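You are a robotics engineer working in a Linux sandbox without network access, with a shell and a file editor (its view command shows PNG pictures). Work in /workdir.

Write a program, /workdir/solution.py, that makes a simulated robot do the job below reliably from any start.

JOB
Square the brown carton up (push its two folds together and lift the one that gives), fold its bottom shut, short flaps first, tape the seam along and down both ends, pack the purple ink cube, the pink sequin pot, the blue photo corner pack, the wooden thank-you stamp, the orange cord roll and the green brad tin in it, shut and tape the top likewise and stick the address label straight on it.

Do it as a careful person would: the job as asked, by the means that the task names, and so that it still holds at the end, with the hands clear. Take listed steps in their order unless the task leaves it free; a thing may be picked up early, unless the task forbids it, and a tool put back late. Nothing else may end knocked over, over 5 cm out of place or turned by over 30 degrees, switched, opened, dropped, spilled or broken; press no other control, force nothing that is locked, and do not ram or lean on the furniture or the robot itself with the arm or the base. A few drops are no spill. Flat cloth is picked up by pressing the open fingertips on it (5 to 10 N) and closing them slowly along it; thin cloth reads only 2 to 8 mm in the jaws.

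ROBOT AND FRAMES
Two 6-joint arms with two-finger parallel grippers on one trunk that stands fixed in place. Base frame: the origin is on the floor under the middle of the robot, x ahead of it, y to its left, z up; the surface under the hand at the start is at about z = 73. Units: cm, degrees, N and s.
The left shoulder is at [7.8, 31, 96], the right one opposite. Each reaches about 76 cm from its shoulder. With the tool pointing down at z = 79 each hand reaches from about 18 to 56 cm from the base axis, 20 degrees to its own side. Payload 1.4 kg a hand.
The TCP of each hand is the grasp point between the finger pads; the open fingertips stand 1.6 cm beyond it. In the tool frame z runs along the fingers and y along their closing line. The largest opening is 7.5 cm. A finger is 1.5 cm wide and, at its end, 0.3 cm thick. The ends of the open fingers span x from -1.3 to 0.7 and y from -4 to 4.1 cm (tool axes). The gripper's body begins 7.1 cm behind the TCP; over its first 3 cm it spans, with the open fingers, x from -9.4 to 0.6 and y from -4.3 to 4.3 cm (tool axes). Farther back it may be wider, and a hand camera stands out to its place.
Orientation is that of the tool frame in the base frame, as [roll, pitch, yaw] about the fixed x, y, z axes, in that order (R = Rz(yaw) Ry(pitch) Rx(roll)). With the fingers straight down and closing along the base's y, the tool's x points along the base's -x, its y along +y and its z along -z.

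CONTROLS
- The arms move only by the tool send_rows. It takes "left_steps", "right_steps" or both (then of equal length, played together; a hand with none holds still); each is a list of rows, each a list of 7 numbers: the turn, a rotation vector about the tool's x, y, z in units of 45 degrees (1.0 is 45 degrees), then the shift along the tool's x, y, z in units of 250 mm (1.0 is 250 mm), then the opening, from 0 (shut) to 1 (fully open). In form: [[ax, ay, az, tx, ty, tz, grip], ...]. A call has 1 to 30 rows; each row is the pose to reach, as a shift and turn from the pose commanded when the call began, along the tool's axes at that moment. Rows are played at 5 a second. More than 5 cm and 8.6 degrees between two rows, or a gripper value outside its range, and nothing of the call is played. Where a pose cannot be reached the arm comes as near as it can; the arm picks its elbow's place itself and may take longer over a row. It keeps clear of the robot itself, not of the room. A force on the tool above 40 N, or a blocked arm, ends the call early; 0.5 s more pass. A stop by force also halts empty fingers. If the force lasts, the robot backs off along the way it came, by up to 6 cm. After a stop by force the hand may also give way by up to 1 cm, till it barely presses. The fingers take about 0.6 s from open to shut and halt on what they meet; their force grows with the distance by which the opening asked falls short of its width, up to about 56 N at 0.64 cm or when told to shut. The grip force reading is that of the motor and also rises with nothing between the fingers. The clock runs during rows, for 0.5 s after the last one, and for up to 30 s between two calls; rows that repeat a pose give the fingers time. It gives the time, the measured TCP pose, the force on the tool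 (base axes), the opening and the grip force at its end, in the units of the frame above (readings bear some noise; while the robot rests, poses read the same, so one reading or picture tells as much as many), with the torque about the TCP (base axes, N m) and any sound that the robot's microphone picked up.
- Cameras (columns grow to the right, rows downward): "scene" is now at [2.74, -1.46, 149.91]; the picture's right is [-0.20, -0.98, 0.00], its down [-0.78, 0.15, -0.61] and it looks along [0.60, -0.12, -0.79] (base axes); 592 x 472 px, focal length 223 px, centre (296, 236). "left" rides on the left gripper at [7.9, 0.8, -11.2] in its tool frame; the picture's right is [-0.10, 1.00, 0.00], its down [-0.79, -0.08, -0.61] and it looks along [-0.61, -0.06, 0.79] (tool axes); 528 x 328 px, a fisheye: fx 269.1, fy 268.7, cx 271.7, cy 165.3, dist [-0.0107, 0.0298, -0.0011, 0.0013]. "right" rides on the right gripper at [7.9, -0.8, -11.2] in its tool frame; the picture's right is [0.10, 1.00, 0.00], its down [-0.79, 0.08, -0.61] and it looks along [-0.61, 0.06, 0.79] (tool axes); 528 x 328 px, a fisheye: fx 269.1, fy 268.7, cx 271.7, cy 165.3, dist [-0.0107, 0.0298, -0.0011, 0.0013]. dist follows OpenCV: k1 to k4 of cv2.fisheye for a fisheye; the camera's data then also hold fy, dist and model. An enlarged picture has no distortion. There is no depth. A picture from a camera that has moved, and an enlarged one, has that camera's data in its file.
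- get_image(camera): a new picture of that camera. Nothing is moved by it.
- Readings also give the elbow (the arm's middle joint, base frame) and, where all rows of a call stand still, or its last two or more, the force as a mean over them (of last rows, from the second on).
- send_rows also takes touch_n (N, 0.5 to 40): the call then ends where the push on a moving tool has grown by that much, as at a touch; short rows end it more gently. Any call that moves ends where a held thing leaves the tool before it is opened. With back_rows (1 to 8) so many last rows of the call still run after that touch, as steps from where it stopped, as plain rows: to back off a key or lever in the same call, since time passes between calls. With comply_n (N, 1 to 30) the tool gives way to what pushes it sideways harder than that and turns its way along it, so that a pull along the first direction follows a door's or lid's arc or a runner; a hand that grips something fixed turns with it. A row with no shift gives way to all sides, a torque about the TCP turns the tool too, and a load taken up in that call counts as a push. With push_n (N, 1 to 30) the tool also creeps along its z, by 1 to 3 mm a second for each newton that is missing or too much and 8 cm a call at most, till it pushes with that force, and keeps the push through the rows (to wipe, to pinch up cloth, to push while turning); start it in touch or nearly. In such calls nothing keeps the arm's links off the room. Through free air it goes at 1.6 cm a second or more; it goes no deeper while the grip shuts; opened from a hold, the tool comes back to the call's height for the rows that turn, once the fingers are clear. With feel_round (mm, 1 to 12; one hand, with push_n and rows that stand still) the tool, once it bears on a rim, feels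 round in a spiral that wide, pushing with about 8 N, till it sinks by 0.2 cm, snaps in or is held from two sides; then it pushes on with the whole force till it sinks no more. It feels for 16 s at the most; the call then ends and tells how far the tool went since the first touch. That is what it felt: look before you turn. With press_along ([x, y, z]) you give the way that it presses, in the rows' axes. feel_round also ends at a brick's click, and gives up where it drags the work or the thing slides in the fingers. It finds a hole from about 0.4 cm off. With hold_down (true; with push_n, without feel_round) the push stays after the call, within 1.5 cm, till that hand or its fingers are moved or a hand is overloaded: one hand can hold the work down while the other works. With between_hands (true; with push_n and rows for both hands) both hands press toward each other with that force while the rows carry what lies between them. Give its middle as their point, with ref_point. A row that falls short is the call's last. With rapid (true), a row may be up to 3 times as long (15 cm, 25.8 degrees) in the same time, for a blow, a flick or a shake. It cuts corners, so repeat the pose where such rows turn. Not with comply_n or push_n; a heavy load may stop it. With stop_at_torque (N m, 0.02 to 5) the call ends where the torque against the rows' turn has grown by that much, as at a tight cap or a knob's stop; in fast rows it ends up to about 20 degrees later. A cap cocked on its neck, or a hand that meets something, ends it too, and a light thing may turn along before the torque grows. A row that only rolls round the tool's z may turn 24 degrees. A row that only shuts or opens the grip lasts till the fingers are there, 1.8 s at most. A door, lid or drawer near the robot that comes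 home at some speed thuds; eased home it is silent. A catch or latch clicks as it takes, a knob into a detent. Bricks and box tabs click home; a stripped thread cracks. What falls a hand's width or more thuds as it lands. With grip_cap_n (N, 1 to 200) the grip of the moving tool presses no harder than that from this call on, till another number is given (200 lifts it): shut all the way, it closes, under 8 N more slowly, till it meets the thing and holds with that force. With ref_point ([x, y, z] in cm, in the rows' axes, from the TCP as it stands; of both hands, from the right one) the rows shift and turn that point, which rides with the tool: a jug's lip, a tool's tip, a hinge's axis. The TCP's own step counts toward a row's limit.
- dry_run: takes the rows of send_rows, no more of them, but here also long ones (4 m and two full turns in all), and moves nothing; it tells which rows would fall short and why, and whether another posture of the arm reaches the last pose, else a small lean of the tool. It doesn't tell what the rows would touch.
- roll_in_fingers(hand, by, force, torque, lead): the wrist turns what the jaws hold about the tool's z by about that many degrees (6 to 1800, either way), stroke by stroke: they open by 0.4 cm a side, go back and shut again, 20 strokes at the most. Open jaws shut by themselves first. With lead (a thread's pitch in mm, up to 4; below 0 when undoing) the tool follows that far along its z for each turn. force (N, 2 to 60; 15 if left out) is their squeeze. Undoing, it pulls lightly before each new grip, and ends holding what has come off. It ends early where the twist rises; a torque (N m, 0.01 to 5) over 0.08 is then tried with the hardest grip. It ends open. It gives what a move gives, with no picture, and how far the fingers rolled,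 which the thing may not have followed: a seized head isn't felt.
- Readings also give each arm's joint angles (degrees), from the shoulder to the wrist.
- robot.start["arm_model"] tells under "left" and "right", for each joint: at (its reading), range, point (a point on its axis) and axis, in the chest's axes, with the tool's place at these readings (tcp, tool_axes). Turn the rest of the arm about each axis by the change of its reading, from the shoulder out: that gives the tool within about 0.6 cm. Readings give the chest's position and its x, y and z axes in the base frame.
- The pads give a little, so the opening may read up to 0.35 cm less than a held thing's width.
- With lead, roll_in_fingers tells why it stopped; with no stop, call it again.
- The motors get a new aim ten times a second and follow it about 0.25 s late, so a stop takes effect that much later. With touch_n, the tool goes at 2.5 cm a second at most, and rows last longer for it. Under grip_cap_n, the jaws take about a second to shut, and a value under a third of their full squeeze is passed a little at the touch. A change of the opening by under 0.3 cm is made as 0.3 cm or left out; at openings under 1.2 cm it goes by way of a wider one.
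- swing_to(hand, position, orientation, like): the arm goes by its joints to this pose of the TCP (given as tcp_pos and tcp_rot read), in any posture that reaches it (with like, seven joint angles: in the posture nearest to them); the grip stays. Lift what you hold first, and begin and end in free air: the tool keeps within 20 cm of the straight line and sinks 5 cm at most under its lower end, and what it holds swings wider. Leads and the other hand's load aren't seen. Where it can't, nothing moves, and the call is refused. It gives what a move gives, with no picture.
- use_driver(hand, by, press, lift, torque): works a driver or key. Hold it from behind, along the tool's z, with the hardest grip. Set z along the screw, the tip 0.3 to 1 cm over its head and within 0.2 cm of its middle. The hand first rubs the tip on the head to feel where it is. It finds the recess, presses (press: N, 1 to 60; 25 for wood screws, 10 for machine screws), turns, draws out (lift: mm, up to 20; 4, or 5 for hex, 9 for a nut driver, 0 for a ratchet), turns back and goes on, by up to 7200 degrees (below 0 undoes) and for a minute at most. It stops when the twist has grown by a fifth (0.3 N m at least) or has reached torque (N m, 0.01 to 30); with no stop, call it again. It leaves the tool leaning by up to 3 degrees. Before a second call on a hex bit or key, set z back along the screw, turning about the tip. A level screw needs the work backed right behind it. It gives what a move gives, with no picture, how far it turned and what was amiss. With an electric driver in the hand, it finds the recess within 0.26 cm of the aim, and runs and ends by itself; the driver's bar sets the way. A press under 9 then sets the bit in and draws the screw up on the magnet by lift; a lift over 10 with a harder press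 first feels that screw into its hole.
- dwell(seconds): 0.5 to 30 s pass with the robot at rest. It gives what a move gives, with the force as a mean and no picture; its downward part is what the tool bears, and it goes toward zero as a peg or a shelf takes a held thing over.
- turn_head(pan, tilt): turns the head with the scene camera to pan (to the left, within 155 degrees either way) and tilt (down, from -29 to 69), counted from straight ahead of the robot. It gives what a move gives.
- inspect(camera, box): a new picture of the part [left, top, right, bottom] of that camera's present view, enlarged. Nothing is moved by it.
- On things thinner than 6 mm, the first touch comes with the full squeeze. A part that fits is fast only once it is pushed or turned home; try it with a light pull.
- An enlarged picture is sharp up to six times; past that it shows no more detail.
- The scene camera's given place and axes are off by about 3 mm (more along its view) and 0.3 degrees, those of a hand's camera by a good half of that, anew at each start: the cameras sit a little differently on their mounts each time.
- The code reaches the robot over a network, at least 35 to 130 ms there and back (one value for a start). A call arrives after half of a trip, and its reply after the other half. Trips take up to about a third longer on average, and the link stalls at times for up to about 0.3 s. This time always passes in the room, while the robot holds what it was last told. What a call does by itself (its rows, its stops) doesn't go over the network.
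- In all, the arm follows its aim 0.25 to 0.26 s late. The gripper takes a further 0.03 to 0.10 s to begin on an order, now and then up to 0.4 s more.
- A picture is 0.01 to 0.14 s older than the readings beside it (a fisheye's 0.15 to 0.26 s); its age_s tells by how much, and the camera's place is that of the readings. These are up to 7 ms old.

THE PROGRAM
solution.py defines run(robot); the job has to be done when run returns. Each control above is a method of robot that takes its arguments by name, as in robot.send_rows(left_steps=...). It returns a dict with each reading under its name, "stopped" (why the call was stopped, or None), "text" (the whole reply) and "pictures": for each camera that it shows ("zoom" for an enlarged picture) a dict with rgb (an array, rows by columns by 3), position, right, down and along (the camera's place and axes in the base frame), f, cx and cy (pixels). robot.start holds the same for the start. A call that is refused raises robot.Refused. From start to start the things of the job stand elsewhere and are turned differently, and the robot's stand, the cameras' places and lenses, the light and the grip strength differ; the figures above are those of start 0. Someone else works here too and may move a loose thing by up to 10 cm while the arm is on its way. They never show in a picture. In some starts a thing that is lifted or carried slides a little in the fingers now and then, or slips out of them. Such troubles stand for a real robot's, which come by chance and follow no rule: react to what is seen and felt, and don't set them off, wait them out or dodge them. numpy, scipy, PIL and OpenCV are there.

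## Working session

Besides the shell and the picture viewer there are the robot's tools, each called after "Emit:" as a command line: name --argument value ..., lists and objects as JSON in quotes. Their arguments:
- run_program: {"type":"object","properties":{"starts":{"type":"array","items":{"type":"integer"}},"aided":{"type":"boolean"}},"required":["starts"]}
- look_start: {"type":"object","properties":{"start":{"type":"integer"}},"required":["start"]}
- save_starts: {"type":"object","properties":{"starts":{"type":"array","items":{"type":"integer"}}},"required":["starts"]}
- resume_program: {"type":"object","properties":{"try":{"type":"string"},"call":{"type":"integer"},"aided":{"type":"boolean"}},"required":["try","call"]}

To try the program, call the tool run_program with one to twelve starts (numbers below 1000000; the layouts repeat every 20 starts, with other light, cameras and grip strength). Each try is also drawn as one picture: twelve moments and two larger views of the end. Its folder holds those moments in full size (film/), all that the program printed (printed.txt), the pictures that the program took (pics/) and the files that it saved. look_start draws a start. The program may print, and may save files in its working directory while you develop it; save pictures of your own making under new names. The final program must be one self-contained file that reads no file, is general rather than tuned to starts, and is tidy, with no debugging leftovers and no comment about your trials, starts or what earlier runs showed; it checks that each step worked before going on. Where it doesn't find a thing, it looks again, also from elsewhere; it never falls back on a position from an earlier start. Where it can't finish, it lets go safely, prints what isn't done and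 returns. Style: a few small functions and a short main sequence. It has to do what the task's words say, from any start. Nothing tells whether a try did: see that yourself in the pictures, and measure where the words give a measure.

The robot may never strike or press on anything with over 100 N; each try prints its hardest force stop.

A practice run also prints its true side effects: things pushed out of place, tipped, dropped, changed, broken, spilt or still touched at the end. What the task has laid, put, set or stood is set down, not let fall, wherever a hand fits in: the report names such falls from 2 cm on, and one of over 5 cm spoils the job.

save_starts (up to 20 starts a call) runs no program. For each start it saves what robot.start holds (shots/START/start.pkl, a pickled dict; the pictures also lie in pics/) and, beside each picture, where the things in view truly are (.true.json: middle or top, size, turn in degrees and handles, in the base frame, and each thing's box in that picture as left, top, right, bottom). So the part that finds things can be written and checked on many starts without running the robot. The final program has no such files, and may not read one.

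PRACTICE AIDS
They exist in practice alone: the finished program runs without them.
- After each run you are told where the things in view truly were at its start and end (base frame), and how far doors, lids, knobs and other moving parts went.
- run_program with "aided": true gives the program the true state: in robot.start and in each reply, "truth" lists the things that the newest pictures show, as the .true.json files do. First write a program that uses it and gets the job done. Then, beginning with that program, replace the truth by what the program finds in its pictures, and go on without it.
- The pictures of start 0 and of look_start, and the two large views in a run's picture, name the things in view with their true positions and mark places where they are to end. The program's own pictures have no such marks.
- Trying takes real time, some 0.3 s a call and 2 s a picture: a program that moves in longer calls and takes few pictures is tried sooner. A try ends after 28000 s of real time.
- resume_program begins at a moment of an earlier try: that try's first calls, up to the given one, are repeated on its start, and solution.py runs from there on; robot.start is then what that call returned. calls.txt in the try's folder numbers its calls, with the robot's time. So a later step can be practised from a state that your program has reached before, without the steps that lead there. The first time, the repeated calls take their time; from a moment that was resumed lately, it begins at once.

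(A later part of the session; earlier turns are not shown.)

View /workdir/runs/103_start1/film.png

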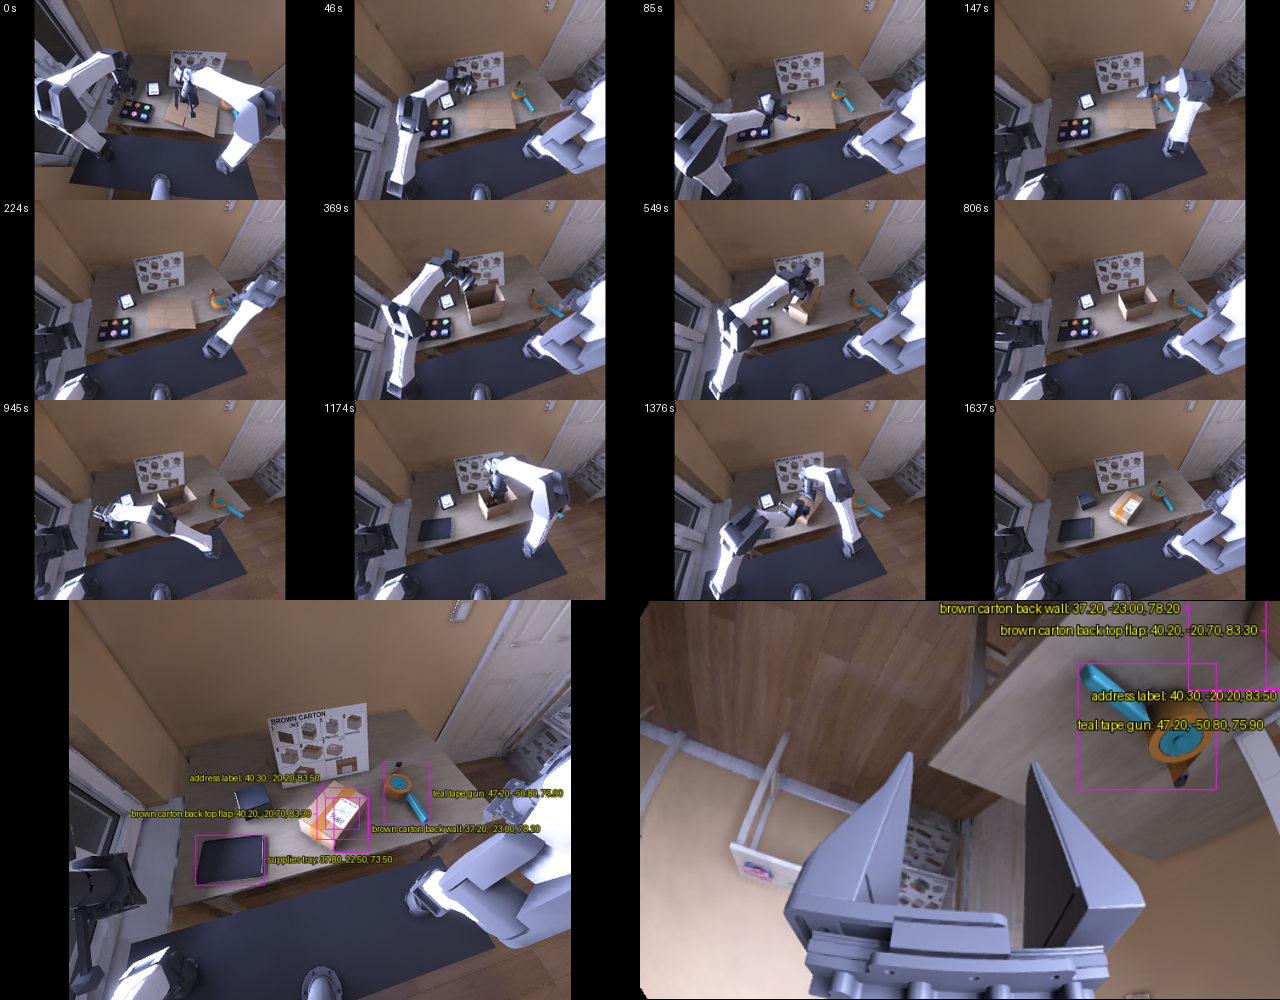

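```bash
cd /workdir && cat items.py label.py aid.py dj.py tdev.py t4.py
```

```text
from tape import *


# ---------------------------------------------------------------- packing

Item = collections.namedtuple("Item", "name size round hue chroma")
ITEMS = (Item("purple ink cube", vec(3.4, 3.4, 2.4), False, 302, 40), Item("pink sequin pot", vec(4, 4, 2.8), True, 322, 20),
         Item("blue photo corner pack", vec(3.4, 4.4, 2.6), False, 277, 42), Item("wooden stamp", vec(3.4, 4.6, 2.6), False, 80, 7),
         Item("orange cord roll", vec(4, 4, 3), True, 52, 28), Item("green brad tin", vec(4.2, 4.2, 2.2), True, 155, 25))

SLOTS, MIDDLE_SLOT = ((3.2, 6.3), (-1.5, -6.3), (-1.5, 3.8), (3.2, -3.8), (3.2, 1.2), (-1.5, -1.2)), (1, .5)


def find_item(picture, item, guess, spread, blocks=(), known=False):
    """(x, y, yaw, height) of an item near the guess and outside the blocks, from its outline and hue, and how well these fit."""
    rgb = cv2.GaussianBlur(picture["rgb"].astype(np.float32), (0, 0), .8) / 255
    light, a, b = cv2.cvtColor(rgb, cv2.COLOR_RGB2LAB).transpose(2, 0, 1)
    colour = a + 1j * b
    grey = colour[(light > 25) & (np.abs(colour) < 14)]
    colour = (colour - np.median(grey.real) - 1j * np.median(grey.imag)) * np.exp(-1j * np.radians(item.hue))
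    likeness = np.clip(2 * colour.real / item.chroma - .8, 0, 1) * np.exp(-(colour.imag / (np.abs(colour) / 6 + 3)) ** 2)
    outward = ring() if item.round else np.repeat(vec(-X, Y, X, -Y), 6, 0)
    along = 0 if item.round else np.cross(Z, outward) * np.tile(np.linspace(-.8, .8, 6), 4)[:, None]
    outline = (outward + along) * item.size / 2
    guess = vec(*guess[:2], guess[2] if known else 0, .3)

    def score(poses, coarseness):
        turns, feet = rot(Z, -poses[:, 2]), poses[:, [0, 1, 3]] + TABLE * Z
        points, normals = feet[:, None] + outline @ turns, outward @ turns
        sight = unit(picture["position"] - points)
        across = unit(np.cross(np.cross(Z, normals), sight)) * np.sign(sight[..., 2:]) * (.4 if known else .8) * coarseness
        fits = []
        for raised in ((sight * normals).sum(-1, keepdims=True) < 0, 1)[:1 + known]:
            inner, outer = (project(picture, points + raised * item.size[2] * Z + s * across) for s in (-1, 1))
            steps = [(sample(image, inner) - sample(image, outer)) / size for image, size in ((light, 25), (a, 14), (b, 14))]
            fits.append((np.tanh(np.linalg.norm(steps, axis=0)) + sample(likeness, inner) - sample(likeness, outer)).mean(1) / 2)
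        odd = known * .02 * np.linalg.norm((poses - guess) * (1, 1, 0, 1), axis=1) + (clearance(feet[:, None], 1, blocks) < 0 if blocks else 0)
        return np.mean(fits, 0) - odd

    return search(score, guess, (spread, spread, 8, 1.2) if known else (spread, spread, 90, 0), int(2000 + 400 * spread + 4000 * known), 14)


def locate_item(job, item, guess):
    """Look for the item near the guess, then all over the table: its place, or None; note what stands round it."""
    elsewhere, found = [*job.carton.blocks(), block(job.room.gun[0], (14, 7, 5), job.room.gun[1])], []
    for middle, spread in ((guess, 13), (vec(job.room.edge + 16, 12), 24), (vec(job.room.edge + 16, -28), 24)):
        picture = job.eye.look(corners(vec(*middle[:2], TABLE), (spread + 5, spread + 5, 2)))
        found.append((*find_item(picture, item, middle, spread, elsewhere), picture))
        note(item.name, found[-1][0], found[-1][1] * 100, thing(item.name.split()[0]))
        if found[-1][1] > .46:
            break
    place, fit, picture = max(found, key=lambda each: each[1])
    keep("head", picture, item.name, guess)
    elsewhere.append(block(vec(*place[:2], TABLE), (1, 1, 1)))
    others = [(other, *find_item(picture, other, place, 7, elsewhere)) for other in ITEMS[ITEMS.index(item) + 1:]]
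    job.neighbours = [block((x, y, TABLE), other.size * (.48, .48, 1) + .4 * Z, rot(Z, yaw)) for other, (x, y, yaw, _), seen in others if seen > .38]
    return place if fit > .36 else None


def round_item(item, place, turn, pitch):
    """A hand's poses above a standing item and with the fingertips round it."""
    x, y, yaw, height = place
    p, axes = placed(vec(x, y, TABLE + height + item.size[2] - 1), tool(yaw + turn, 0, pitch), vec(-.5, 0, .9))
    return [(p + 5 * Z, axes), (p, axes)]


def best_grasp(job, hand, item, place):
    """The turn, the pitch and the opening with which the hand best takes the item, and how hard that is."""
    def poses(turn, pitch, _):
        return round_item(item, place, turn, pitch)

    def opening(turn, slack):
        return item.size[int(turn % 180 == 0)] + slack

    def cost(turn, pitch, slack):
        p, axes = poses(turn, pitch, slack)[1]
        fingers = [(x, s * (opening(turn, slack) / 2 + .4), z) for s in (1, -1) for x, z in ((.2, 1.2), (-.7, 1.2), (.2, -.5), (-1.6, -.5))]
        gap = clearance(p + np.array(fingers) @ axes.T, .4, job.neighbours) if job.neighbours else 1
        return abs(pitch) / 2 + 8 * opening(turn, 0) - 5 * slack + 25 * max(0, .8 - gap)

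    options = range(-180, 180, 15 if item.round else 90), range(-10, 41 if hand == "left" else 21, 5), (2.6, 1.6)
    turn, pitch, slack = easiest(hand, options, poses, .9, job.blocks(), cost)
    return (turn, pitch, opening(turn, slack) / 7.5), hardship(hand, [poses(turn, pitch, slack)], .9, job.blocks())[0]


def hand_view(arms, hand, box):
    picture = arms.call("inspect", camera=hand, box=box)["pictures"]["zoom"]
    return carried(picture, arms.read_pose(hand), arms.pose(hand))


def take_item(job, hand, item, place):
    """Hover over the item, see it by the hand's camera, grip and lift it; its middle and axes in the hand, or None."""
    arms, (turn, pitch, grip) = job.arms, best_grasp(job, hand, item, place)[0]
    above, _ = round_item(item, place, turn, pitch)
    job.travel(hand, above, grip)
    arms.settle({hand: above}, .4)
    picture = hand_view(arms, hand, [130, 20, 410, 300])
    seen, fit = find_item(picture, item, place, 4, known=True)
    note("hover", seen, fit * 100, thing(item.name.split()[0]))
    keep("item", picture, item.name, place)
    if fit < .34:
        return None
    seen[2] = place[2] if item.round else seen[2]
    above, (p, axes) = round_item(item, seen, turn, pitch)
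    sag = arms.aim[hand][0] - arms.pose(hand)[0]
    arms.play({hand: [(above[0] + sag - 2 * Z, axes)]}, 1.5)
    if arms.play({hand: [(p + sag, axes)]}, touch_n=9):
        arms.settle({hand: (p, axes)}, .25)
        arms.play({hand: [(*arms.aim[hand], 0)] * 7}, grip_cap_n=22)
    arms.shift(1.5, **{hand: 5 * Z})
    note("took", arms.opening(hand), thing(item.name.split()[0]))
    if arms.holds(hand):
        middle = (vec(*seen[:2], TABLE + seen[3] + item.size[2] / 2) - p) @ axes
        arms.load[hand] = [(*middle, 2.8)]
        return middle, axes.T @ rot(Z, seen[2])
    return None


def set_item(job, hand, item, held, spot, axes, height, slack=1.2):
    """From this height, lower the held item until it stands on the spot, let go and rise; whether it was set there."""
    arms, (middle, turned) = job.arms, held
    p = spot - (axes @ middle - np.abs(axes @ turned)[2] @ item.size / 2 * Z) * Z
    job.travel(hand, (p + height * Z, axes), 0)
    arms.settle({hand: (p + height * Z, axes)}, .2)
    above = arms.aim[hand]
    if arms.holds(hand):
        arms.play({hand: [(above[0] - (height + 1.5) * Z, axes)]}, touch_n=6)
        note("set", arms.pose(hand)[0] - p, arms.force(hand), thing(item.name.split()[0]), brief())
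    arrived = arms.holds(hand) and arms.pose(hand)[0][2] < p[2] + slack
    if arrived:
        arms.jaws(**{hand: (arms.opening(hand) + 1.2) / 7.5})
    arms.shift(1, **{hand: 3 * Z})
    arms.play({hand: [above]}, 2)
    note("left it", thing(item.name.split()[0]), *extra(arms.reading))
    if not arms.holds(hand):
        arms.load[hand] = ()
    return arrived


def put_aside(job, hand, item, held):
    """Set the held item on a free place of the table from which the right hand takes it easily; that place."""
    spots = list(itertools.product(np.arange(max(28, job.room.edge + 4.5), job.room.edge + 20, 2.5), range(-11, 11)))
    blocks, yaws = job.blocks(), range(-180, 180, 15)
    spots = np.array([spot for spot in spots if clearance(vec((*spot, TABLE)), 3, blocks[1:]) > .6] or spots)
    places = [(*spot, yaw, 0) for spot in spots for yaw in yaws]

    def setting(x, y, yaw):
        return [(vec(x, y, TABLE + z), rot(Z, yaw) @ held[1].T) for z in (2, 7)]

    taking = hardship("right", [round_item(item, place, 0, 5) for place in places], .95, blocks).reshape(len(spots), -1, 1 if item.round else 6)
    costs = hardship(hand, [setting(*place[:3]) for place in places], .75, blocks).reshape(taking.shape) + taking.min(1, keepdims=True)
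    x, y, yaw, _ = places[np.argmin(costs + np.linalg.norm(spots - (6, 30), axis=1)[:, None, None] / 3)]
    note("aside", x, y, yaw, costs.min())
    set_item(job, hand, item, held, vec(x, y, TABLE), setting(x, y, yaw)[0][1], 5, 4)
    return vec(x, y, yaw)


def put_in(job, item, held, slot):
    """Set the held item on the carton's floor, near the far wall or the near one, or else in the middle; whether it is there."""
    for (x, y), slack in ((slot, 1.2), (MIDDLE_SLOT, 4)):
        axes = job.carton.axes @ rot(Y, -20 if x > 2 else -4 - 6 * (x > 0)) @ rot(X, y * 3.6) @ tool(roll=90 * np.sign(y))
        if set_item(job, "right", item, held, job.carton.at(x, y, .8), axes, 20, slack):
            return True
        if not job.arms.holds("right"):
            return lies_inside(job, item)
    put_aside(job, "right", item, held)
    return False


def lies_inside(job, item):
    """Whether the right hand's camera sees the item on the carton's floor."""
    carton = job.carton
    job.travel("right", (carton.at(1, -4, 22), carton.axes @ rot(X, -20) @ tool(roll=-90)), 1)
    (x, y, *_), fit = find_item(hand_view(job.arms, "right", [60, 0, 480, 328]), item, carton.foot, 10)
    note("inside", x, y, fit * 100, thing(item.name.split()[0]))
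    return fit > .42 and (np.abs((vec(x, y, 0) - carton.foot) @ carton.axes)[:2] < (WIDE / 2, LONG / 2)).all()


def pack(job, item, slot):
    """Bring the item into the carton, by way of the left hand if the right one does not reach it."""
    place = job.room.tray[0]
    for _ in range(8):
        place = locate_item(job, item, place)
        if place is None:
            break
        hand = "left" if best_grasp(job, "right", item, place)[1] > 20 else "right"
        if hand == "right":
            job.locate(job.carton)
        held = take_item(job, hand, item, place)
        if held and hand == "left":
            place = put_aside(job, hand, item, held)
        elif held and put_in(job, item, held, slot):
            return
        job.park(hand)
    if not lies_inside(job, item):
        raise Failed(f"the {item.name} is not packed")


def left_behind(job):
    """The items that are still seen on the tray or round it."""
    picture = job.eye.look(corners(job.room.tray[0], (22, 25, 2)))
    fits = [find_item(picture, item, job.room.tray[0], 19, job.carton.blocks())[1] for item in ITEMS]
    note("left behind", np.array(fits) * 100)
    return [item for item, fit in zip(ITEMS, fits) if fit > .55]
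from items import *


# ---------------------------------------------------------------- the label

LABEL, PINCHED = vec(11.4, 7.6, 0), 1.7
LABEL_LINE = -3.2


def take_label(job):
    """Pinch the label's free end and peel it off its feeder; the axes of that end in the hand."""
    arms, (middle, along) = job.arms, job.room.label
    picture = job.eye.look(corners(middle, (18, 18, 2)))
    middle, along = job.room.label = find_label(picture, vec(*middle[:2], heading(along @ X)), (11, 11, 20))

    def poses(slope, twist):
        axes = along @ tool(twist, 0, 90 - slope, -90)
        return [placed(middle + along @ vec(PINCHED - LABEL[0] / 2 - back, 0, z), axes, TIP) for back, z in ((4, 0), (0, 0), (4, 8))]

    slope, twist = easiest("left", ((15, 20, 25, 30, 35), (0, -10, -20)), poses, .45, job.blocks(), lambda slope, twist: slope - twist)
    before, at, lifted = poses(slope, twist)
    job.travel("left", before, .45)
    arms.settle({"left": before})
    arms.shift(1, left=at[0] - before[0])
    arms.jaws(left=0)
    note("pinched", thing("address"), arms.point("left", TIP), arms.force("left"))
    arms.shift(1, left=lifted[0] - at[0])
    note("lifted", thing("address"), arms.point("left", TIP))
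    return at[1].T @ along @ rot(Z, twist) @ rot(Y, slope) @ rot(Z, -twist)


def find_held_label(job, axes):
    """The far end and the axes of the label that hangs from the left fingers with about these axes, or None."""
    pinch, steps = job.arms.point("left", TIP), np.linspace(0, 1, 12)[:, None]
    length = LABEL[0] - PINCHED
    picture = job.eye.look(corners(pinch + axes @ X * length / 2, (9, 9, 5)))
    coolness = -shades(picture)[1] / .15
    outlines = [(coolness, vec(1, s * LABEL[1] / 2, 0) + steps * (length - 1.5) * X, s * Y[None]) for s in (1, -1)]
    outlines.append((coolness, vec(length, -3.4, 0) + steps * 6.8 * Y, X[None]))
    pinch, axes, fit = fit_pose(picture, outlines, pinch, axes, (2.5, 2.5, .3, 12, 12, 12))
    note("held label", pinch + axes @ X * (length - 5.7), heading(axes @ X), heading(axes @ Y) - 90, np.degrees(np.arccos(axes[2, 2])), thing("address"))
    return (pinch + axes @ X * length, axes) if fit > .4 else None


def lay_label(job, held):
    """Touch the top with the label's far end and lower the pinched one; whether there was a label in the hand."""
    arms, carton = job.arms, job.carton
    along, goal = carton.axes @ rot(Z, -90), carton.at(LABEL_LINE, -LABEL[0] / 2, carton.top)
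    above = placed(goal + along @ vec(-7.2, 0, 9.3), along @ rot(Y, 27) @ held.T, TIP)
    job.travel("left", (above[0] + 4 * Z, above[1]), 0)
    arms.shift(1.5, left=-4 * Z)
    arms.settle({"left": above})
    seen = find_held_label(job, along @ rot(Y, 43))
    if seen:
        end, label = seen
        turn = rot(Z, carton.yaw - heading(label @ Y))
        (p, axes), pinch = arms.aim["left"], arms.point("left", TIP)
        span, hand = turn @ (pinch - end) @ along, turn @ (p - pinch)
        first = heading(vec(-span[0], span[2]))
        arc = [goal + hand + along @ rot(Y, slope - first) @ span for slope in np.linspace(first, 5, 6)]
        arms.play({"left": [(p, turn @ axes) for p in [arc[0] + 2 * Z] + arc]}, .8)
        note("laid", thing("address"), goal - 5.7 * along @ X, heading(along @ X), arms.force("left"), arms.point("left", TIP) - goal)
    return bool(seen)


def press_label(job):
    """Hold the label down with a right fingertip while the left hand lets go; then press it on all along."""
    arms, carton = job.arms, job.carton

    def poses(lean, pitch):
        return [placed(carton.at(LABEL_LINE, y, carton.top + 3), tool(carton.yaw, lean, pitch), TIP) for y in (0, -4.4, 4.4)]

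    above = poses(*easiest("right", ((35, 25), (0, 8, 16, 24)), poses, 0, job.blocks(), lambda lean, pitch: pitch / 3 - lean))[0]
    job.travel("right", above, 0)
    arms.settle({"right": (above[0] - 1.5 * Z, above[1])})
    arms.touch_down("right", CORNER)
    arms.shift(right=-.5 * Z)
    note("pressed", thing("address"), arms.force("right"))
    arms.jaws(left=.15)
    arms.shift(.6, left=carton.axes @ vec(0, 4.5, 2.2))
    note("let go", thing("address"), arms.force("left"))
    job.park("left")
    p, axes = arms.aim["right"]
    dabs = [(p + carton.axes @ vec(0, y, z), axes) for y in (0, 2.2, 4.4, -2.2, -4.4) for z in (3.5, 1, 0, 0, 0, 3.5)]
    arms.play({"right": dabs[4:]}, 1.5)
    job.park("right")


def stick_label(job):
    job.locate(job.carton)
    for _ in range(3):
        if lay_label(job, take_label(job)):
            break
        job.arms.jaws(left=.3)
        job.park("left")
    else:
        raise Failed("the label does not come off its feeder")
    press_label(job)
    job.locate(job.carton)
    carton = job.carton
    middle = carton.at(LABEL_LINE, 0, carton.top)
    picture = job.eye.look(corners(middle, (12, 14, 1)))
    place, fit = find_rectangle(picture, -shades(picture)[1] / .15, middle[2], LABEL[:2] / 2, vec(*middle[:2], carton.yaw - 90), (4, 4, 20))
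    note("label", place, fit * 100, thing("address"))
    if fit < .4 or abs(place[2] - carton.yaw + 90) > 8:
        raise Failed("the label is not straight on the top")
from core import *
import glob, os, re, json, pickle, time
T0=time.time(); SPENT={}
np.set_printoptions(precision=2, suppress=True, linewidth=170)
CALLS=[0]
def note(*a):
    with open('log.txt','a') as f: print(f'[{CALLS[0]}]', *[(np.round(x,1) if isinstance(x,(float,np.ndarray)) else x) for x in a],file=f)
def check_rows(rows):
    for h,r in rows.items():
        q,m=inverse(h,np.array([x[0] for x in r]),np.array([x[1] for x in r]))
        if m[1:].min()<.4: note('REACH',h,m.argmin(),len(m),r[m.argmin()][0],q[m.argmin()].round())
_call=Arms.call
TRUTH={}
AIMS={}; LAST={}
def _c(self,name,**k):
    t=time.time(); r=_call(self,name,**k); CALLS[0]+=1; SPENT[name]=SPENT.get(name,0)+time.time()-t
    if r.get('stopped') or 'out of reach' in r.get('text',''): AIMS[CALLS[0]]=({h:self.pose(h) for h in HANDS},dict(self.grip))
    else: AIMS[CALLS[0]]=(dict(self.aim),dict(self.grip))
    j=LAST.get('job')
    if j and hasattr(j,'carton'): c=j.carton; AIMS[CALLS[0]]+=(pickle.dumps(((*c.foot[:2],c.yaw,c.stance,c.flaps,c.skew),j.room.__dict__,self.load,{k:v for k,v in j.__dict__.items() if k not in('arms','eye','room','carton')})),dict(TRIM))
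    if j and hasattr(j,'carton') and not os.path.exists('whole.pkl'): pickle.dump(j.eye.whole,open('whole.pkl','wb'))
    if name!='send_rows' or CALLS[0]%5==0: pickle.dump(AIMS,open('aims.pkl','wb'))
    snd=[l for l in r.get('text','').splitlines() if l.startswith('heard') and 'rip' not in l]
    if snd: note('SOUND',*snd)
    if r.get('truth'): TRUTH.update({t['name']:t for t in r['truth']}); TRUTH['_now']={t['name']:t for t in r['truth']}
    return r
Arms.call=_c
def start_no(): return int(re.findall(r'start(\d+)',os.getcwd())[-1])
def state(tag=''):
    s=[]
    for k,t in TRUTH.get('_now',{}).items():
        if 'carton' in k:
            n=''.join(w[0] for w in k.split()[2:]) or 'C'
            if n=='i': pass
            elif 'now' in t:
                if abs(t['now'])>1.5 and n not in('bw','rw','lw'): s.append(f"{n}={t['now']:.0f}")
            else: s.append(f"C{t['centre']} yaw{t['yaw']:.0f} tilt{t['tilt']}")
    note(tag,' '.join(s),'w',wall_angle())
def show(arms,tag,*hands,at=np.zeros(3)):
    for h in hands or HANDS:
        p,R=arms.pose(h); pc,Rc=arms.aim[h]
        note(tag,h[0],arms.point(h,at),'err',p-pc,'rerr',Rotation.from_matrix(R@Rc.T).as_rotvec(degrees=True),'F',arms.force(h),'o',arms.opening(h))
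def wall_angle():
    T=TRUTH.get('_now',{})
    for k in ('left','right'):
        if f'brown carton {k} wall' in T: return T[f'brown carton {k} wall']['now']
    return 180-T['brown carton back wall']['now'] if 'brown carton back wall' in T else 90.0
def extra(r):
    return [l for l in r['text'].split('\n') if not re.match(r'(time_s|left|right|chest|head pan|truth|stops so|\s*$|\s*[\[{])',l)]
def true_gun(t,guess):
    c,h=vec(*t['centre']),vec(*t['handles'][0])
    def res(v):
        R=Rotation.from_rotvec(v).as_matrix()@guess
        return np.r_[(R@vec(-9.2,-1.7,0)-(h-c))*10,wrap(heading(R@X)-t['yaw'])*np.linalg.norm(R[:2,0])*2,np.degrees(np.arccos(R[2,2]))-t['tilt'],v*3]
    R=Rotation.from_rotvec(optimize.least_squares(res,np.zeros(3)).x).as_matrix()@guess
    return c-R@vec(0,0,2.9),R
STAGE=['']
def stage(name): STAGE[0]=name; note(f'==== {name} wall {time.time()-T0:.0f} cpu {time.process_time():.0f}')
from main import *
def true_carton(stance):
    T=TRUTH['_now']; t=T['brown carton']; yaw=wrap(t['yaw']+90,180); C=rot(Z,yaw)
    o=np.array(t['centre'])+(C@rot(Y,90*max(0,stance-1))@[0,0,7.65] if stance else 0)
    return Carton(o[0],o[1],yaw,stance)
def keep(name,*a): pickle.dump((*a,TRUTH.get('_now')),open(f'{name}{CALLS[0]}.pkl','wb'))
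def seen(c,picture,guesses,fits):
    T=TRUTH.get('_now',{}); e=''; guess=guesses[int(np.argmax(fits))]
    if 'brown carton' in T: t=true_carton(c.stance); e=vec(*(c.foot-t.foot)[:2],c.yaw-t.yaw); state()
    note('carton',c.progress,c.foot[:2],c.yaw,'skew',float(c.skew),'fit',(np.array(fits)*100).round(),'moved',vec(*(c.foot-guess.foot)[:2],c.yaw-guess.yaw),'err',e)
    pickle.dump(dict(pic=picture,truth=T,stance=c.stance,flaps=tuple(guess.flaps),guess=(*guess.foot[:2],guess.yaw)),open(f'look{CALLS[0]}.pkl','wb'))
def true_roller(r):
    T=TRUTH.get('_now',{})
    if 'teal tape gun' not in T or 'brown carton' not in T: return ''
    o,R=true_gun(T['teal tape gun'],r.arms.pose('right')[1]@r.grip.T); c=true_carton(r.job.carton.stance)
    return (o+R@ROLLER-c.at(0,0,c.top))@c.axes
def seen_gun(r,picture,origin,axes):
    c=r.job.carton; note('roller seen',(origin+axes@ROLLER-c.at(0,0,c.top))@c.axes,'true',true_roller(r))
    pickle.dump(dict(pic=picture,pose=r.arms.pose('right'),truth=TRUTH.get('_now')),open(f'gun{CALLS[0]}.pkl','wb'))
def watch(job): LAST['job']=job
def resumed(robot,run,call):
    """a Job as it was at that call of that run"""
    d=glob.glob(f'/workdir/runs/{run}_start{start_no()}')[0]; A=pickle.load(open(d+'/aims.pkl','rb'))
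    aim,grip,blob,trim=A[call]; TRIM.update(trim); job=Job(robot); watch(job); CALLS[0]=call; AIMS.update({k:v for k,v in A.items() if k<=call})
    TRUTH['_now']={t['name']:t for t in robot.start.get('truth') or []}
    c,room,job.arms.load,rest=pickle.loads(blob); job.__dict__.update(rest); job.arms.aim,job.arms.grip=dict(aim),dict(grip)
    job.room=Room.__new__(Room); job.room.__dict__=room; job.carton=Carton(*c)
    job.eye=Eye.__new__(Eye); job.eye.arms=job.arms; job.eye.whole=pickle.load(open(d+'/whole.pkl','rb')); pickle.dump(job.eye.whole,open('whole.pkl','wb'))
    return job
from dj import *
def brief():
    T=TRUTH.get('_now',{}); t=T.get('brown carton',{})
    return f"C{t.get('centre')} {t.get('yaw')} {t.get('tilt')} "+' '.join(f"{k.split()[2][0]}{t['now']:.0f}" for k,t in T.items() if 'flap' in k and k.split()[2] in('front','back') and t['now']>5)
def thing(word):
    return ' '.join(f"{t.get('centre')} yaw {t.get('yaw')} tilt {t.get('tilt')} z {t.get('foot_top_z')}" for k,t in TRUTH.get('_now',{}).items() if word in k)
from tdev import *
import traceback
_run=run
def run(robot):
    try: _run(robot)
    except Exception as e:
        note(traceback.format_exc()); print('CRASH',STAGE[0],CALLS[0],repr(e))
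    pickle.dump(AIMS,open('aims.pkl','wb'))
    print('calls',CALLS[0],'wall',round(time.time()-T0),'cpu',round(time.process_time()))
```

```bash
cd /workdir && for s in 0 5; do echo "#### $s"; grep -n "====\|SETBACK\|STOPPED\|REACH" runs/103_start$s/log.txt | cut -c1-220 | head -40; done
```

```text
#### 0
1:[0] ==== prepare wall 0 cpu 0
4:[6] ==== calibrate wall 27 cpu 2
7:[88] ==== move_gun wall 385 cpu 12
13:[103] ==== set_up wall 448 cpu 13
14:[103] ==== square_up wall 448 cpu 13
56:[158] ==== stand_up wall 661 cpu 16
71:[169] ==== seal wall 725 cpu 17
72:[169] ==== fold_short_flaps wall 725 cpu 17
81:[200] ==== slide wall 858 cpu 19
85:[209] ==== fold_long_flaps wall 901 cpu 20
114:[244] ==== hold_and_tape wall 1057 cpu 22
126:[264] ==== gun wall 1114 cpu 23
128:[270] ==== tape wall 1148 cpu 23
129:[270] SETBACK the right hand does not reach there
132:[281] ==== hold_and_tape wall 1218 cpu 25
144:[301] ==== gun wall 1271 cpu 25
146:[307] ==== tape wall 1304 cpu 26
147:[307] SETBACK the right hand does not reach there
150:[318] ==== hold_and_tape wall 1373 cpu 27
162:[336] ==== gun wall 1419 cpu 28
164:[342] ==== tape wall 1453 cpu 28
165:[342] SETBACK the right hand does not reach there
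168:[353] ==== hold_and_tape wall 1521 cpu 30
180:[373] ==== gun wall 1570 cpu 31
182:[381] ==== tape wall 1606 cpu 31
183:[381] SETBACK the right hand does not reach there
184:[382] STOPPED stopped in row 1 (right hand): the held thing left the tool; the commanded pose is now the measured one
188:[388] ==== hold_and_tape wall 1645 cpu 32
200:[408] ==== gun wall 1694 cpu 33
202:[413] ==== tape wall 1726 cpu 33
203:[413] SETBACK the right hand does not reach there
206:[424] ==== hold_and_tape wall 1788 cpu 35
218:[444] ==== gun wall 1839 cpu 36
220:[450] ==== tape wall 1876 cpu 36
221:[450] SETBACK the right hand does not reach there
224:[461] ==== hold_and_tape wall 1949 cpu 37
236:[479] ==== gun wall 1999 cpu 38
238:[486] ==== tape wall 2034 cpu 38
239:[486] SETBACK the right hand does not reach there
242:[497] ==== hold_and_tape wall 2105 cpu 40
#### 5
1:[0] ==== prepare wall 0 cpu 0
4:[6] ==== calibrate wall 21 cpu 1
7:[90] ==== move_gun wall 394 cpu 12
13:[105] ==== set_up wall 455 cpu 13
14:[105] ==== square_up wall 455 cpu 13
61:[163] ==== stand_up wall 691 cpu 16
76:[174] ==== seal wall 751 cpu 17
77:[174] ==== fold_short_flaps wall 751 cpu 17
86:[206] ==== slide wall 881 cpu 19
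90:[214] ==== fold_long_flaps wall 920 cpu 21
119:[249] ==== hold_and_tape wall 1074 cpu 22
131:[266] ==== gun wall 1125 cpu 23
133:[271] ==== tape wall 1156 cpu 23
164:[302] SETBACK the long flaps do not lie flat
165:[302] REACH left 12 13 [43.2 -3.3 98. ] [23. 70. 29. 95. 19. 47.]
166:[303] STOPPED ['left hand out of reach, approached as far as the arm can: row 12 (row 12: joint 4 at its end (1 is at the shoulder); short by 1.1 cm and 0.0 degrees)']
167:[305] STOPPED ['left hand out of reach, approached as far as the arm can: row 8 (row 8: joint 4 at its end (1 is at the shoulder); short by 1.1 cm and 2.0 degrees)']
172:[315] ==== hold_and_tape wall 1374 cpu 27
183:[334] ==== gun wall 1416 cpu 28
185:[342] ==== tape wall 1451 cpu 28
186:[342] REACH right 36 37 [ 60.6 -30.1 112.1] [-14.  48.  27.  60.  27. -28.]
200:[356] REACH right 2 3 [ 57.6 -28.4 110.3] [-14.  51.  25.  72.  21. -29.]
202:[357] REACH right 0 50 [ 57.6 -28.4 110.3] [-14.  51.  25.  72.  21. -29.]
204:[358] STOPPED stopped in row 30 (left hand): the arm was blocked; the commanded pose is now the measured one
205:[359] SETBACK the tape gun was stopped or lost
207:[367] STOPPED stopped in row 7 (right hand): the force on the tool changed by as much as was asked; the commanded pose now lies on the row's line, as far along as the tool got
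212:[386] ==== hold_and_tape wall 1683 cpu 31
224:[406] ==== gun wall 1730 cpu 32
226:[412] ==== tape wall 1766 cpu 32
227:[412] SETBACK the right hand does not reach there
230:[423] ==== hold_and_tape wall 1832 cpu 33
241:[442] ==== gun wall 1883 cpu 34
243:[448] ==== tape wall 1918 cpu 34
244:[448] SETBACK the right hand does not reach there
247:[459] ==== hold_and_tape wall 1986 cpu 36
258:[478] ==== gun wall 2034 cpu 37
260:[484] ==== tape wall 2066 cpu 37
261:[484] SETBACK the right hand does not reach there
264:[495] ==== hold_and_tape wall 2128 cpu 39
276:[515] ==== gun wall 2173 cpu 40
```

```bash
cd /workdir && sed -n 68,131p runs/103_start0/log.txt | cut -c1-230
```

```text
[167]  C[37.9, -16.2, 85.6] yaw-75 tilt90 w 87.7
[169]  C[37.9, -16.2, 85.6] yaw-75 tilt90 w 90.0
[169] carton (2, 0) [ 45.9 -14.1] 15.5 skew -2.3 fit [92. 63.] moved [-0.7  0.4  0.3] err [0.6 0.2 0.5]
[169] ==== seal wall 725 cpu 17
[169] ==== fold_short_flaps wall 725 cpu 17
[169] easiest left (0,) margin 23.0 gap 2.6
[169] easiest right (12,) margin 9.0 gap 1.2
[186] 90 [-1.3  0.6  2.6] [ 0.6 -1.6  4.6] [ 0.4 -0.8  0.2] [-0.8  0.6 -0.3]
[186]  C[37.9, -16.1, 85.6] yaw-75 tilt90 lbf=93 rbf=96 w 87.5
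[193] 140 [ 2.7 -2.9  2.8] [-0.9  1.2  3.1] [-0.5  0.9 -0.6] [ 0.4 -0.6 -0.4]
[193]  C[37.9, -16.1, 85.6] yaw-75 tilt90 lbf=147 rbf=147 w 87.5
[200]  C[37.9, -16.1, 85.6] yaw-75 tilt90 w 90.0
[200] carton (2, 180) [ 45.6 -14. ] 16.9 skew -3.0 fit [86. 80.] moved [-0.3  0.   1.4] err [0.3 0.1 1.9]
[200] ==== slide wall 858 cpu 19
[200] easiest left (40, 6) margin 1.0 gap 12.1
[209]  C[41.4, -23.0, 85.6] yaw-53 tilt90 w 90.0
[209] carton (2, 180) [ 47.9 -18.3] 38.2 skew -3.2 fit [89. 90.] moved [ 2.3 -4.3 21.3] err [0.4 0.1 1.2]
[209] ==== fold_long_flaps wall 901 cpu 20
[209] easiest right (0, 8) margin 8.0 gap 16.8
[214] (-10, -10) [-0.4  0.1  0.9] [ 2.9 -0.9  0.5] [-0.   0.   0.2] [ 0.   0.1 -0.1] C[41.4, -23.0, 85.6] -53.0 90 
[215] (-4, -4) [ 0.3 -1.  -0.1] [-1.6  2.3 -1. ] [-0.1 -0.  -0.3] [ 0.  -0.1  0.2] C[41.4, -23.0, 85.6] -53.0 90 
[216] (1, 1) [-0.2 -0.4  0.6] [-1.6  1.  -1.2] [ 0.1 -0.1 -0.1] [-0. -0.  0.] C[41.4, -23.0, 85.6] -53.0 90 
[217] (6, 6) [ 0.2 -2.6  0.1] [-1.7  1.9 -0.3] [ 0.2 -0.1  0.2] [-0.1 -0.  -0. ] C[41.3, -23.1, 85.6] -52.0 90 
[218] (11, 11) [ 2.1 -2.3  1.5] [-2.5  0.7  0.4] [ 0.4 -0.1  0.3] [-0.4  0.   0.1] C[41.3, -23.1, 85.6] -52.0 90 
[219] (16, 17) [ 2.6 -0.6  0.8] [-3.3  0.5  4.3] [ 0.5 -0.1  0.3] [-0.5  0.   0.2] C[41.3, -23.1, 85.6] -52.0 90 f8 b6
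[220] (21, 23) [ 3.6 -2.4  3.8] [-4.3  0.1  7. ] [ 0.5 -0.1  0.5] [-0.3  0.   0.2] C[41.3, -23.1, 85.6] -52.0 90 f15 b10
[221] (25, 29) [3.4 2.8 6.6] [-3.4  2.4  7.5] [ 0.4 -0.2  0.6] [ 0.  -0.1  0.1] C[41.2, -23.2, 85.6] -52.0 90 f25 b13
[222] (27, 35) [4.6 1.3 7.2] [-4.1  1.4  2.4] [ 0.1 -0.3  0.6] [-0.1 -0.  -0.1] C[41.3, -23.6, 85.6] -51.0 90 f32 b15
[223] (28, 41) [2.4 3.2 7.5] [-3.1 -1.8  5. ] [-0.  -0.3  0.5] [-0.5  0.1 -0.2] C[41.6, -23.5, 85.6] -51.0 90 f34 b20
[224] (28, 47) [3.3 1.2 7.6] [-6.5  2.3  2.1] [-0.1 -0.3  0.3] [-0.5  0.3 -0. ] C[41.9, -23.2, 85.6] -51.0 90 f35 b24
[225] (28, 53) [ 3.5 -2.9  5.1] [-7.4  0.9  2.6] [-0.2 -0.2  0.1] [-0.1  0.   0.1] C[42.8, -23.2, 85.6] -48.0 90 f36 b29
[226] (29, 59) [ 2.7 -3.7  5.2] [-7.2  0.7  3.4] [-0.1 -0.1 -0. ] [-0.3 -0.   0.1] C[43.2, -23.1, 85.6] -47.0 90 f37 b32
[227] (32, 65) [ 3.9 -1.4  4.6] [-6.5 -0.8  5.1] [ 0.   0.1 -0.1] [-0.3  0.   0.1] C[43.6, -22.9, 85.6] -45.0 90 f38 b36
[228] (38, 70) [3.9 1.  3. ] [-7.1  0.5  5. ] [ 0.2  0.4 -0.4] [-0.3 -0.1 -0. ] C[44.0, -22.6, 85.6] -43.0 90 f39 b44
[229] (45, 74) [4.7 2.2 2.5] [-8.1  0.1  6.2] [ 0.2  0.4 -0.4] [-0.3 -0.   0.1] C[44.1, -22.5, 85.6] -42.0 90 f40 b51
[230] (53, 78) [4.4 2.4 3.5] [-9.8 -0.7  7.3] [ 0.2  0.2 -0.1] [-0.4 -0.2  0. ] C[44.3, -22.3, 85.6] -42.0 90 f41 b59
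[231] (62, 82) [ 6.6  7.7 10.1] [-10.6  -1.1   7.4] [0.5 0.  0.6] [-0.5 -0.2  0.2] C[44.3, -22.4, 85.6] -42.0 90 f42 b62
[232] (71, 85) [ 7.7  8.3 13.6] [-11.6  -0.4   8.1] [ 0.6 -0.8  1.4] [-1.   0.2  0.1] C[44.3, -22.5, 85.6] -42.0 90 f45 b61
[233] (80, 88) [10.6  4.1 15.4] [-12.5   0.2  11.2] [ 0.6 -1.   2. ] [-1.4  0.1  0.2] C[43.9, -22.8, 85.6] -42.0 90 f51 b61
[234] (87, 90) [8.1 0.7 8.1] [-9.4  0.  10.7] [-0.2 -0.3  0.6] [-0.8  0.1  0. ] C[44.1, -22.9, 85.6] -36.0 90 b81 f74 f7
[235] (90, 90) [ 8.2 -0.9  9.2] [-12.8   0.8   8.8] [ 0.1 -0.2  0.4] [-0.6  0.2 -0. ] C[44.2, -22.8, 85.6] -35.0 90 b86 f78 f6
[237] back [-0.1  2.3  0.8] [1.6 1.1 1.2] C[44.5, -22.5, 85.6] -34.0 90 f57 b74
[238] back [ 0.   0.1 -0.9] [-0.4  0.3 -1.4] C[44.5, -22.5, 85.6] -34.0 90 f48 b64
[239] back [ 0.1 -0.2 -1.2] [ 0.   0.4 -0.9] C[44.5, -22.5, 85.6] -34.0 90 b53 f48
[243]  C[44.5, -22.5, 85.6] yaw-34 tilt90 fbf=48 w 90.0
[243] carton (2, 280) [ 49.5 -16. ] 56.1 skew -4.2 fit [84. 65.] moved [ 1.6  2.3 17.9] err [0.7 0.2 0.1]
[244] ==== hold_and_tape wall 1057 cpu 22
[244] easiest left (5.5, 42) margin 22.0 gap 14.5
[250]  C[44.5, -22.5, 85.6] yaw-34 tilt90 lbf=90 fbf=48 bbf=53 rbf=90 w 87.4
[250] carton (2, 280) [ 49.6 -16.1] 56.3 skew -2.2 fit [60.] moved [ 0.2 -0.1  0.2] err [0.9 0.1 0.3]
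[252] 45 [-0.1  5.6  3.9] [ 1.9 -2.3  0.3] 7.2 C[44.6, -22.4, 85.6] -34.0 90 f48 b53
[254] 55 [-0.   5.5  3.4] [-1.5  2.3  1.1] 5.8 C[44.6, -22.3, 85.6] -34.0 90 f55 b59
[256] 63 [-0.1  5.8  2.3] [-0.9  0.6  3.9] 5.0 C[44.6, -22.3, 85.6] -34.0 90 f66 b69
[258] 72 [-0.   5.9  1.1] [-1.3  0.9  5.5] 4.3 C[44.6, -22.2, 85.6] -34.0 90 f78 b80
[260] 81 [0.1 6.  0.1] [ 0.2 -0.6  8.1] 3.9 C[44.6, -22.2, 85.6] -34.0 90 f89 b89
[262] 90 [ 0.   6.1 -0.3] [-3.4  3.1 17.3] 3.9 C[44.6, -22.2, 85.6] -34.0 90 f90 b90
[263] press 12 [ 0.   6.1 -0.3] [-4.4  3.9 18.5] C[44.6, -22.2, 85.6] -34.0 90 f90 b90
[264] press 15.2 [ 0.   6.3 -0.7] [-3.1  2.5 21.4] C[44.6, -22.2, 85.6] -34.0 90 f90 b90
[264] ==== gun wall 1114 cpu 23
[268] gun 2.2 [-0.6  1.4  0.8] [44.8, -64.1, 75.9] yaw 25.0 tilt 0 z [73.0, 78.8] [ 45.  -63.8  73. ] 25.5
[270] ==== tape wall 1148 cpu 23
[270] SETBACK the right hand does not reach there
[280]  C[44.4, -22.2, 85.6] yaw-34 tilt90 fbf=53 w 90.0
[280] carton (2, 280) [ 49.3 -15.7] 55.8 skew -3.4 fit [72. 85.] moved [-0.1  0.3 -0.3] err [ 0.7  0.2 -0.2]
```

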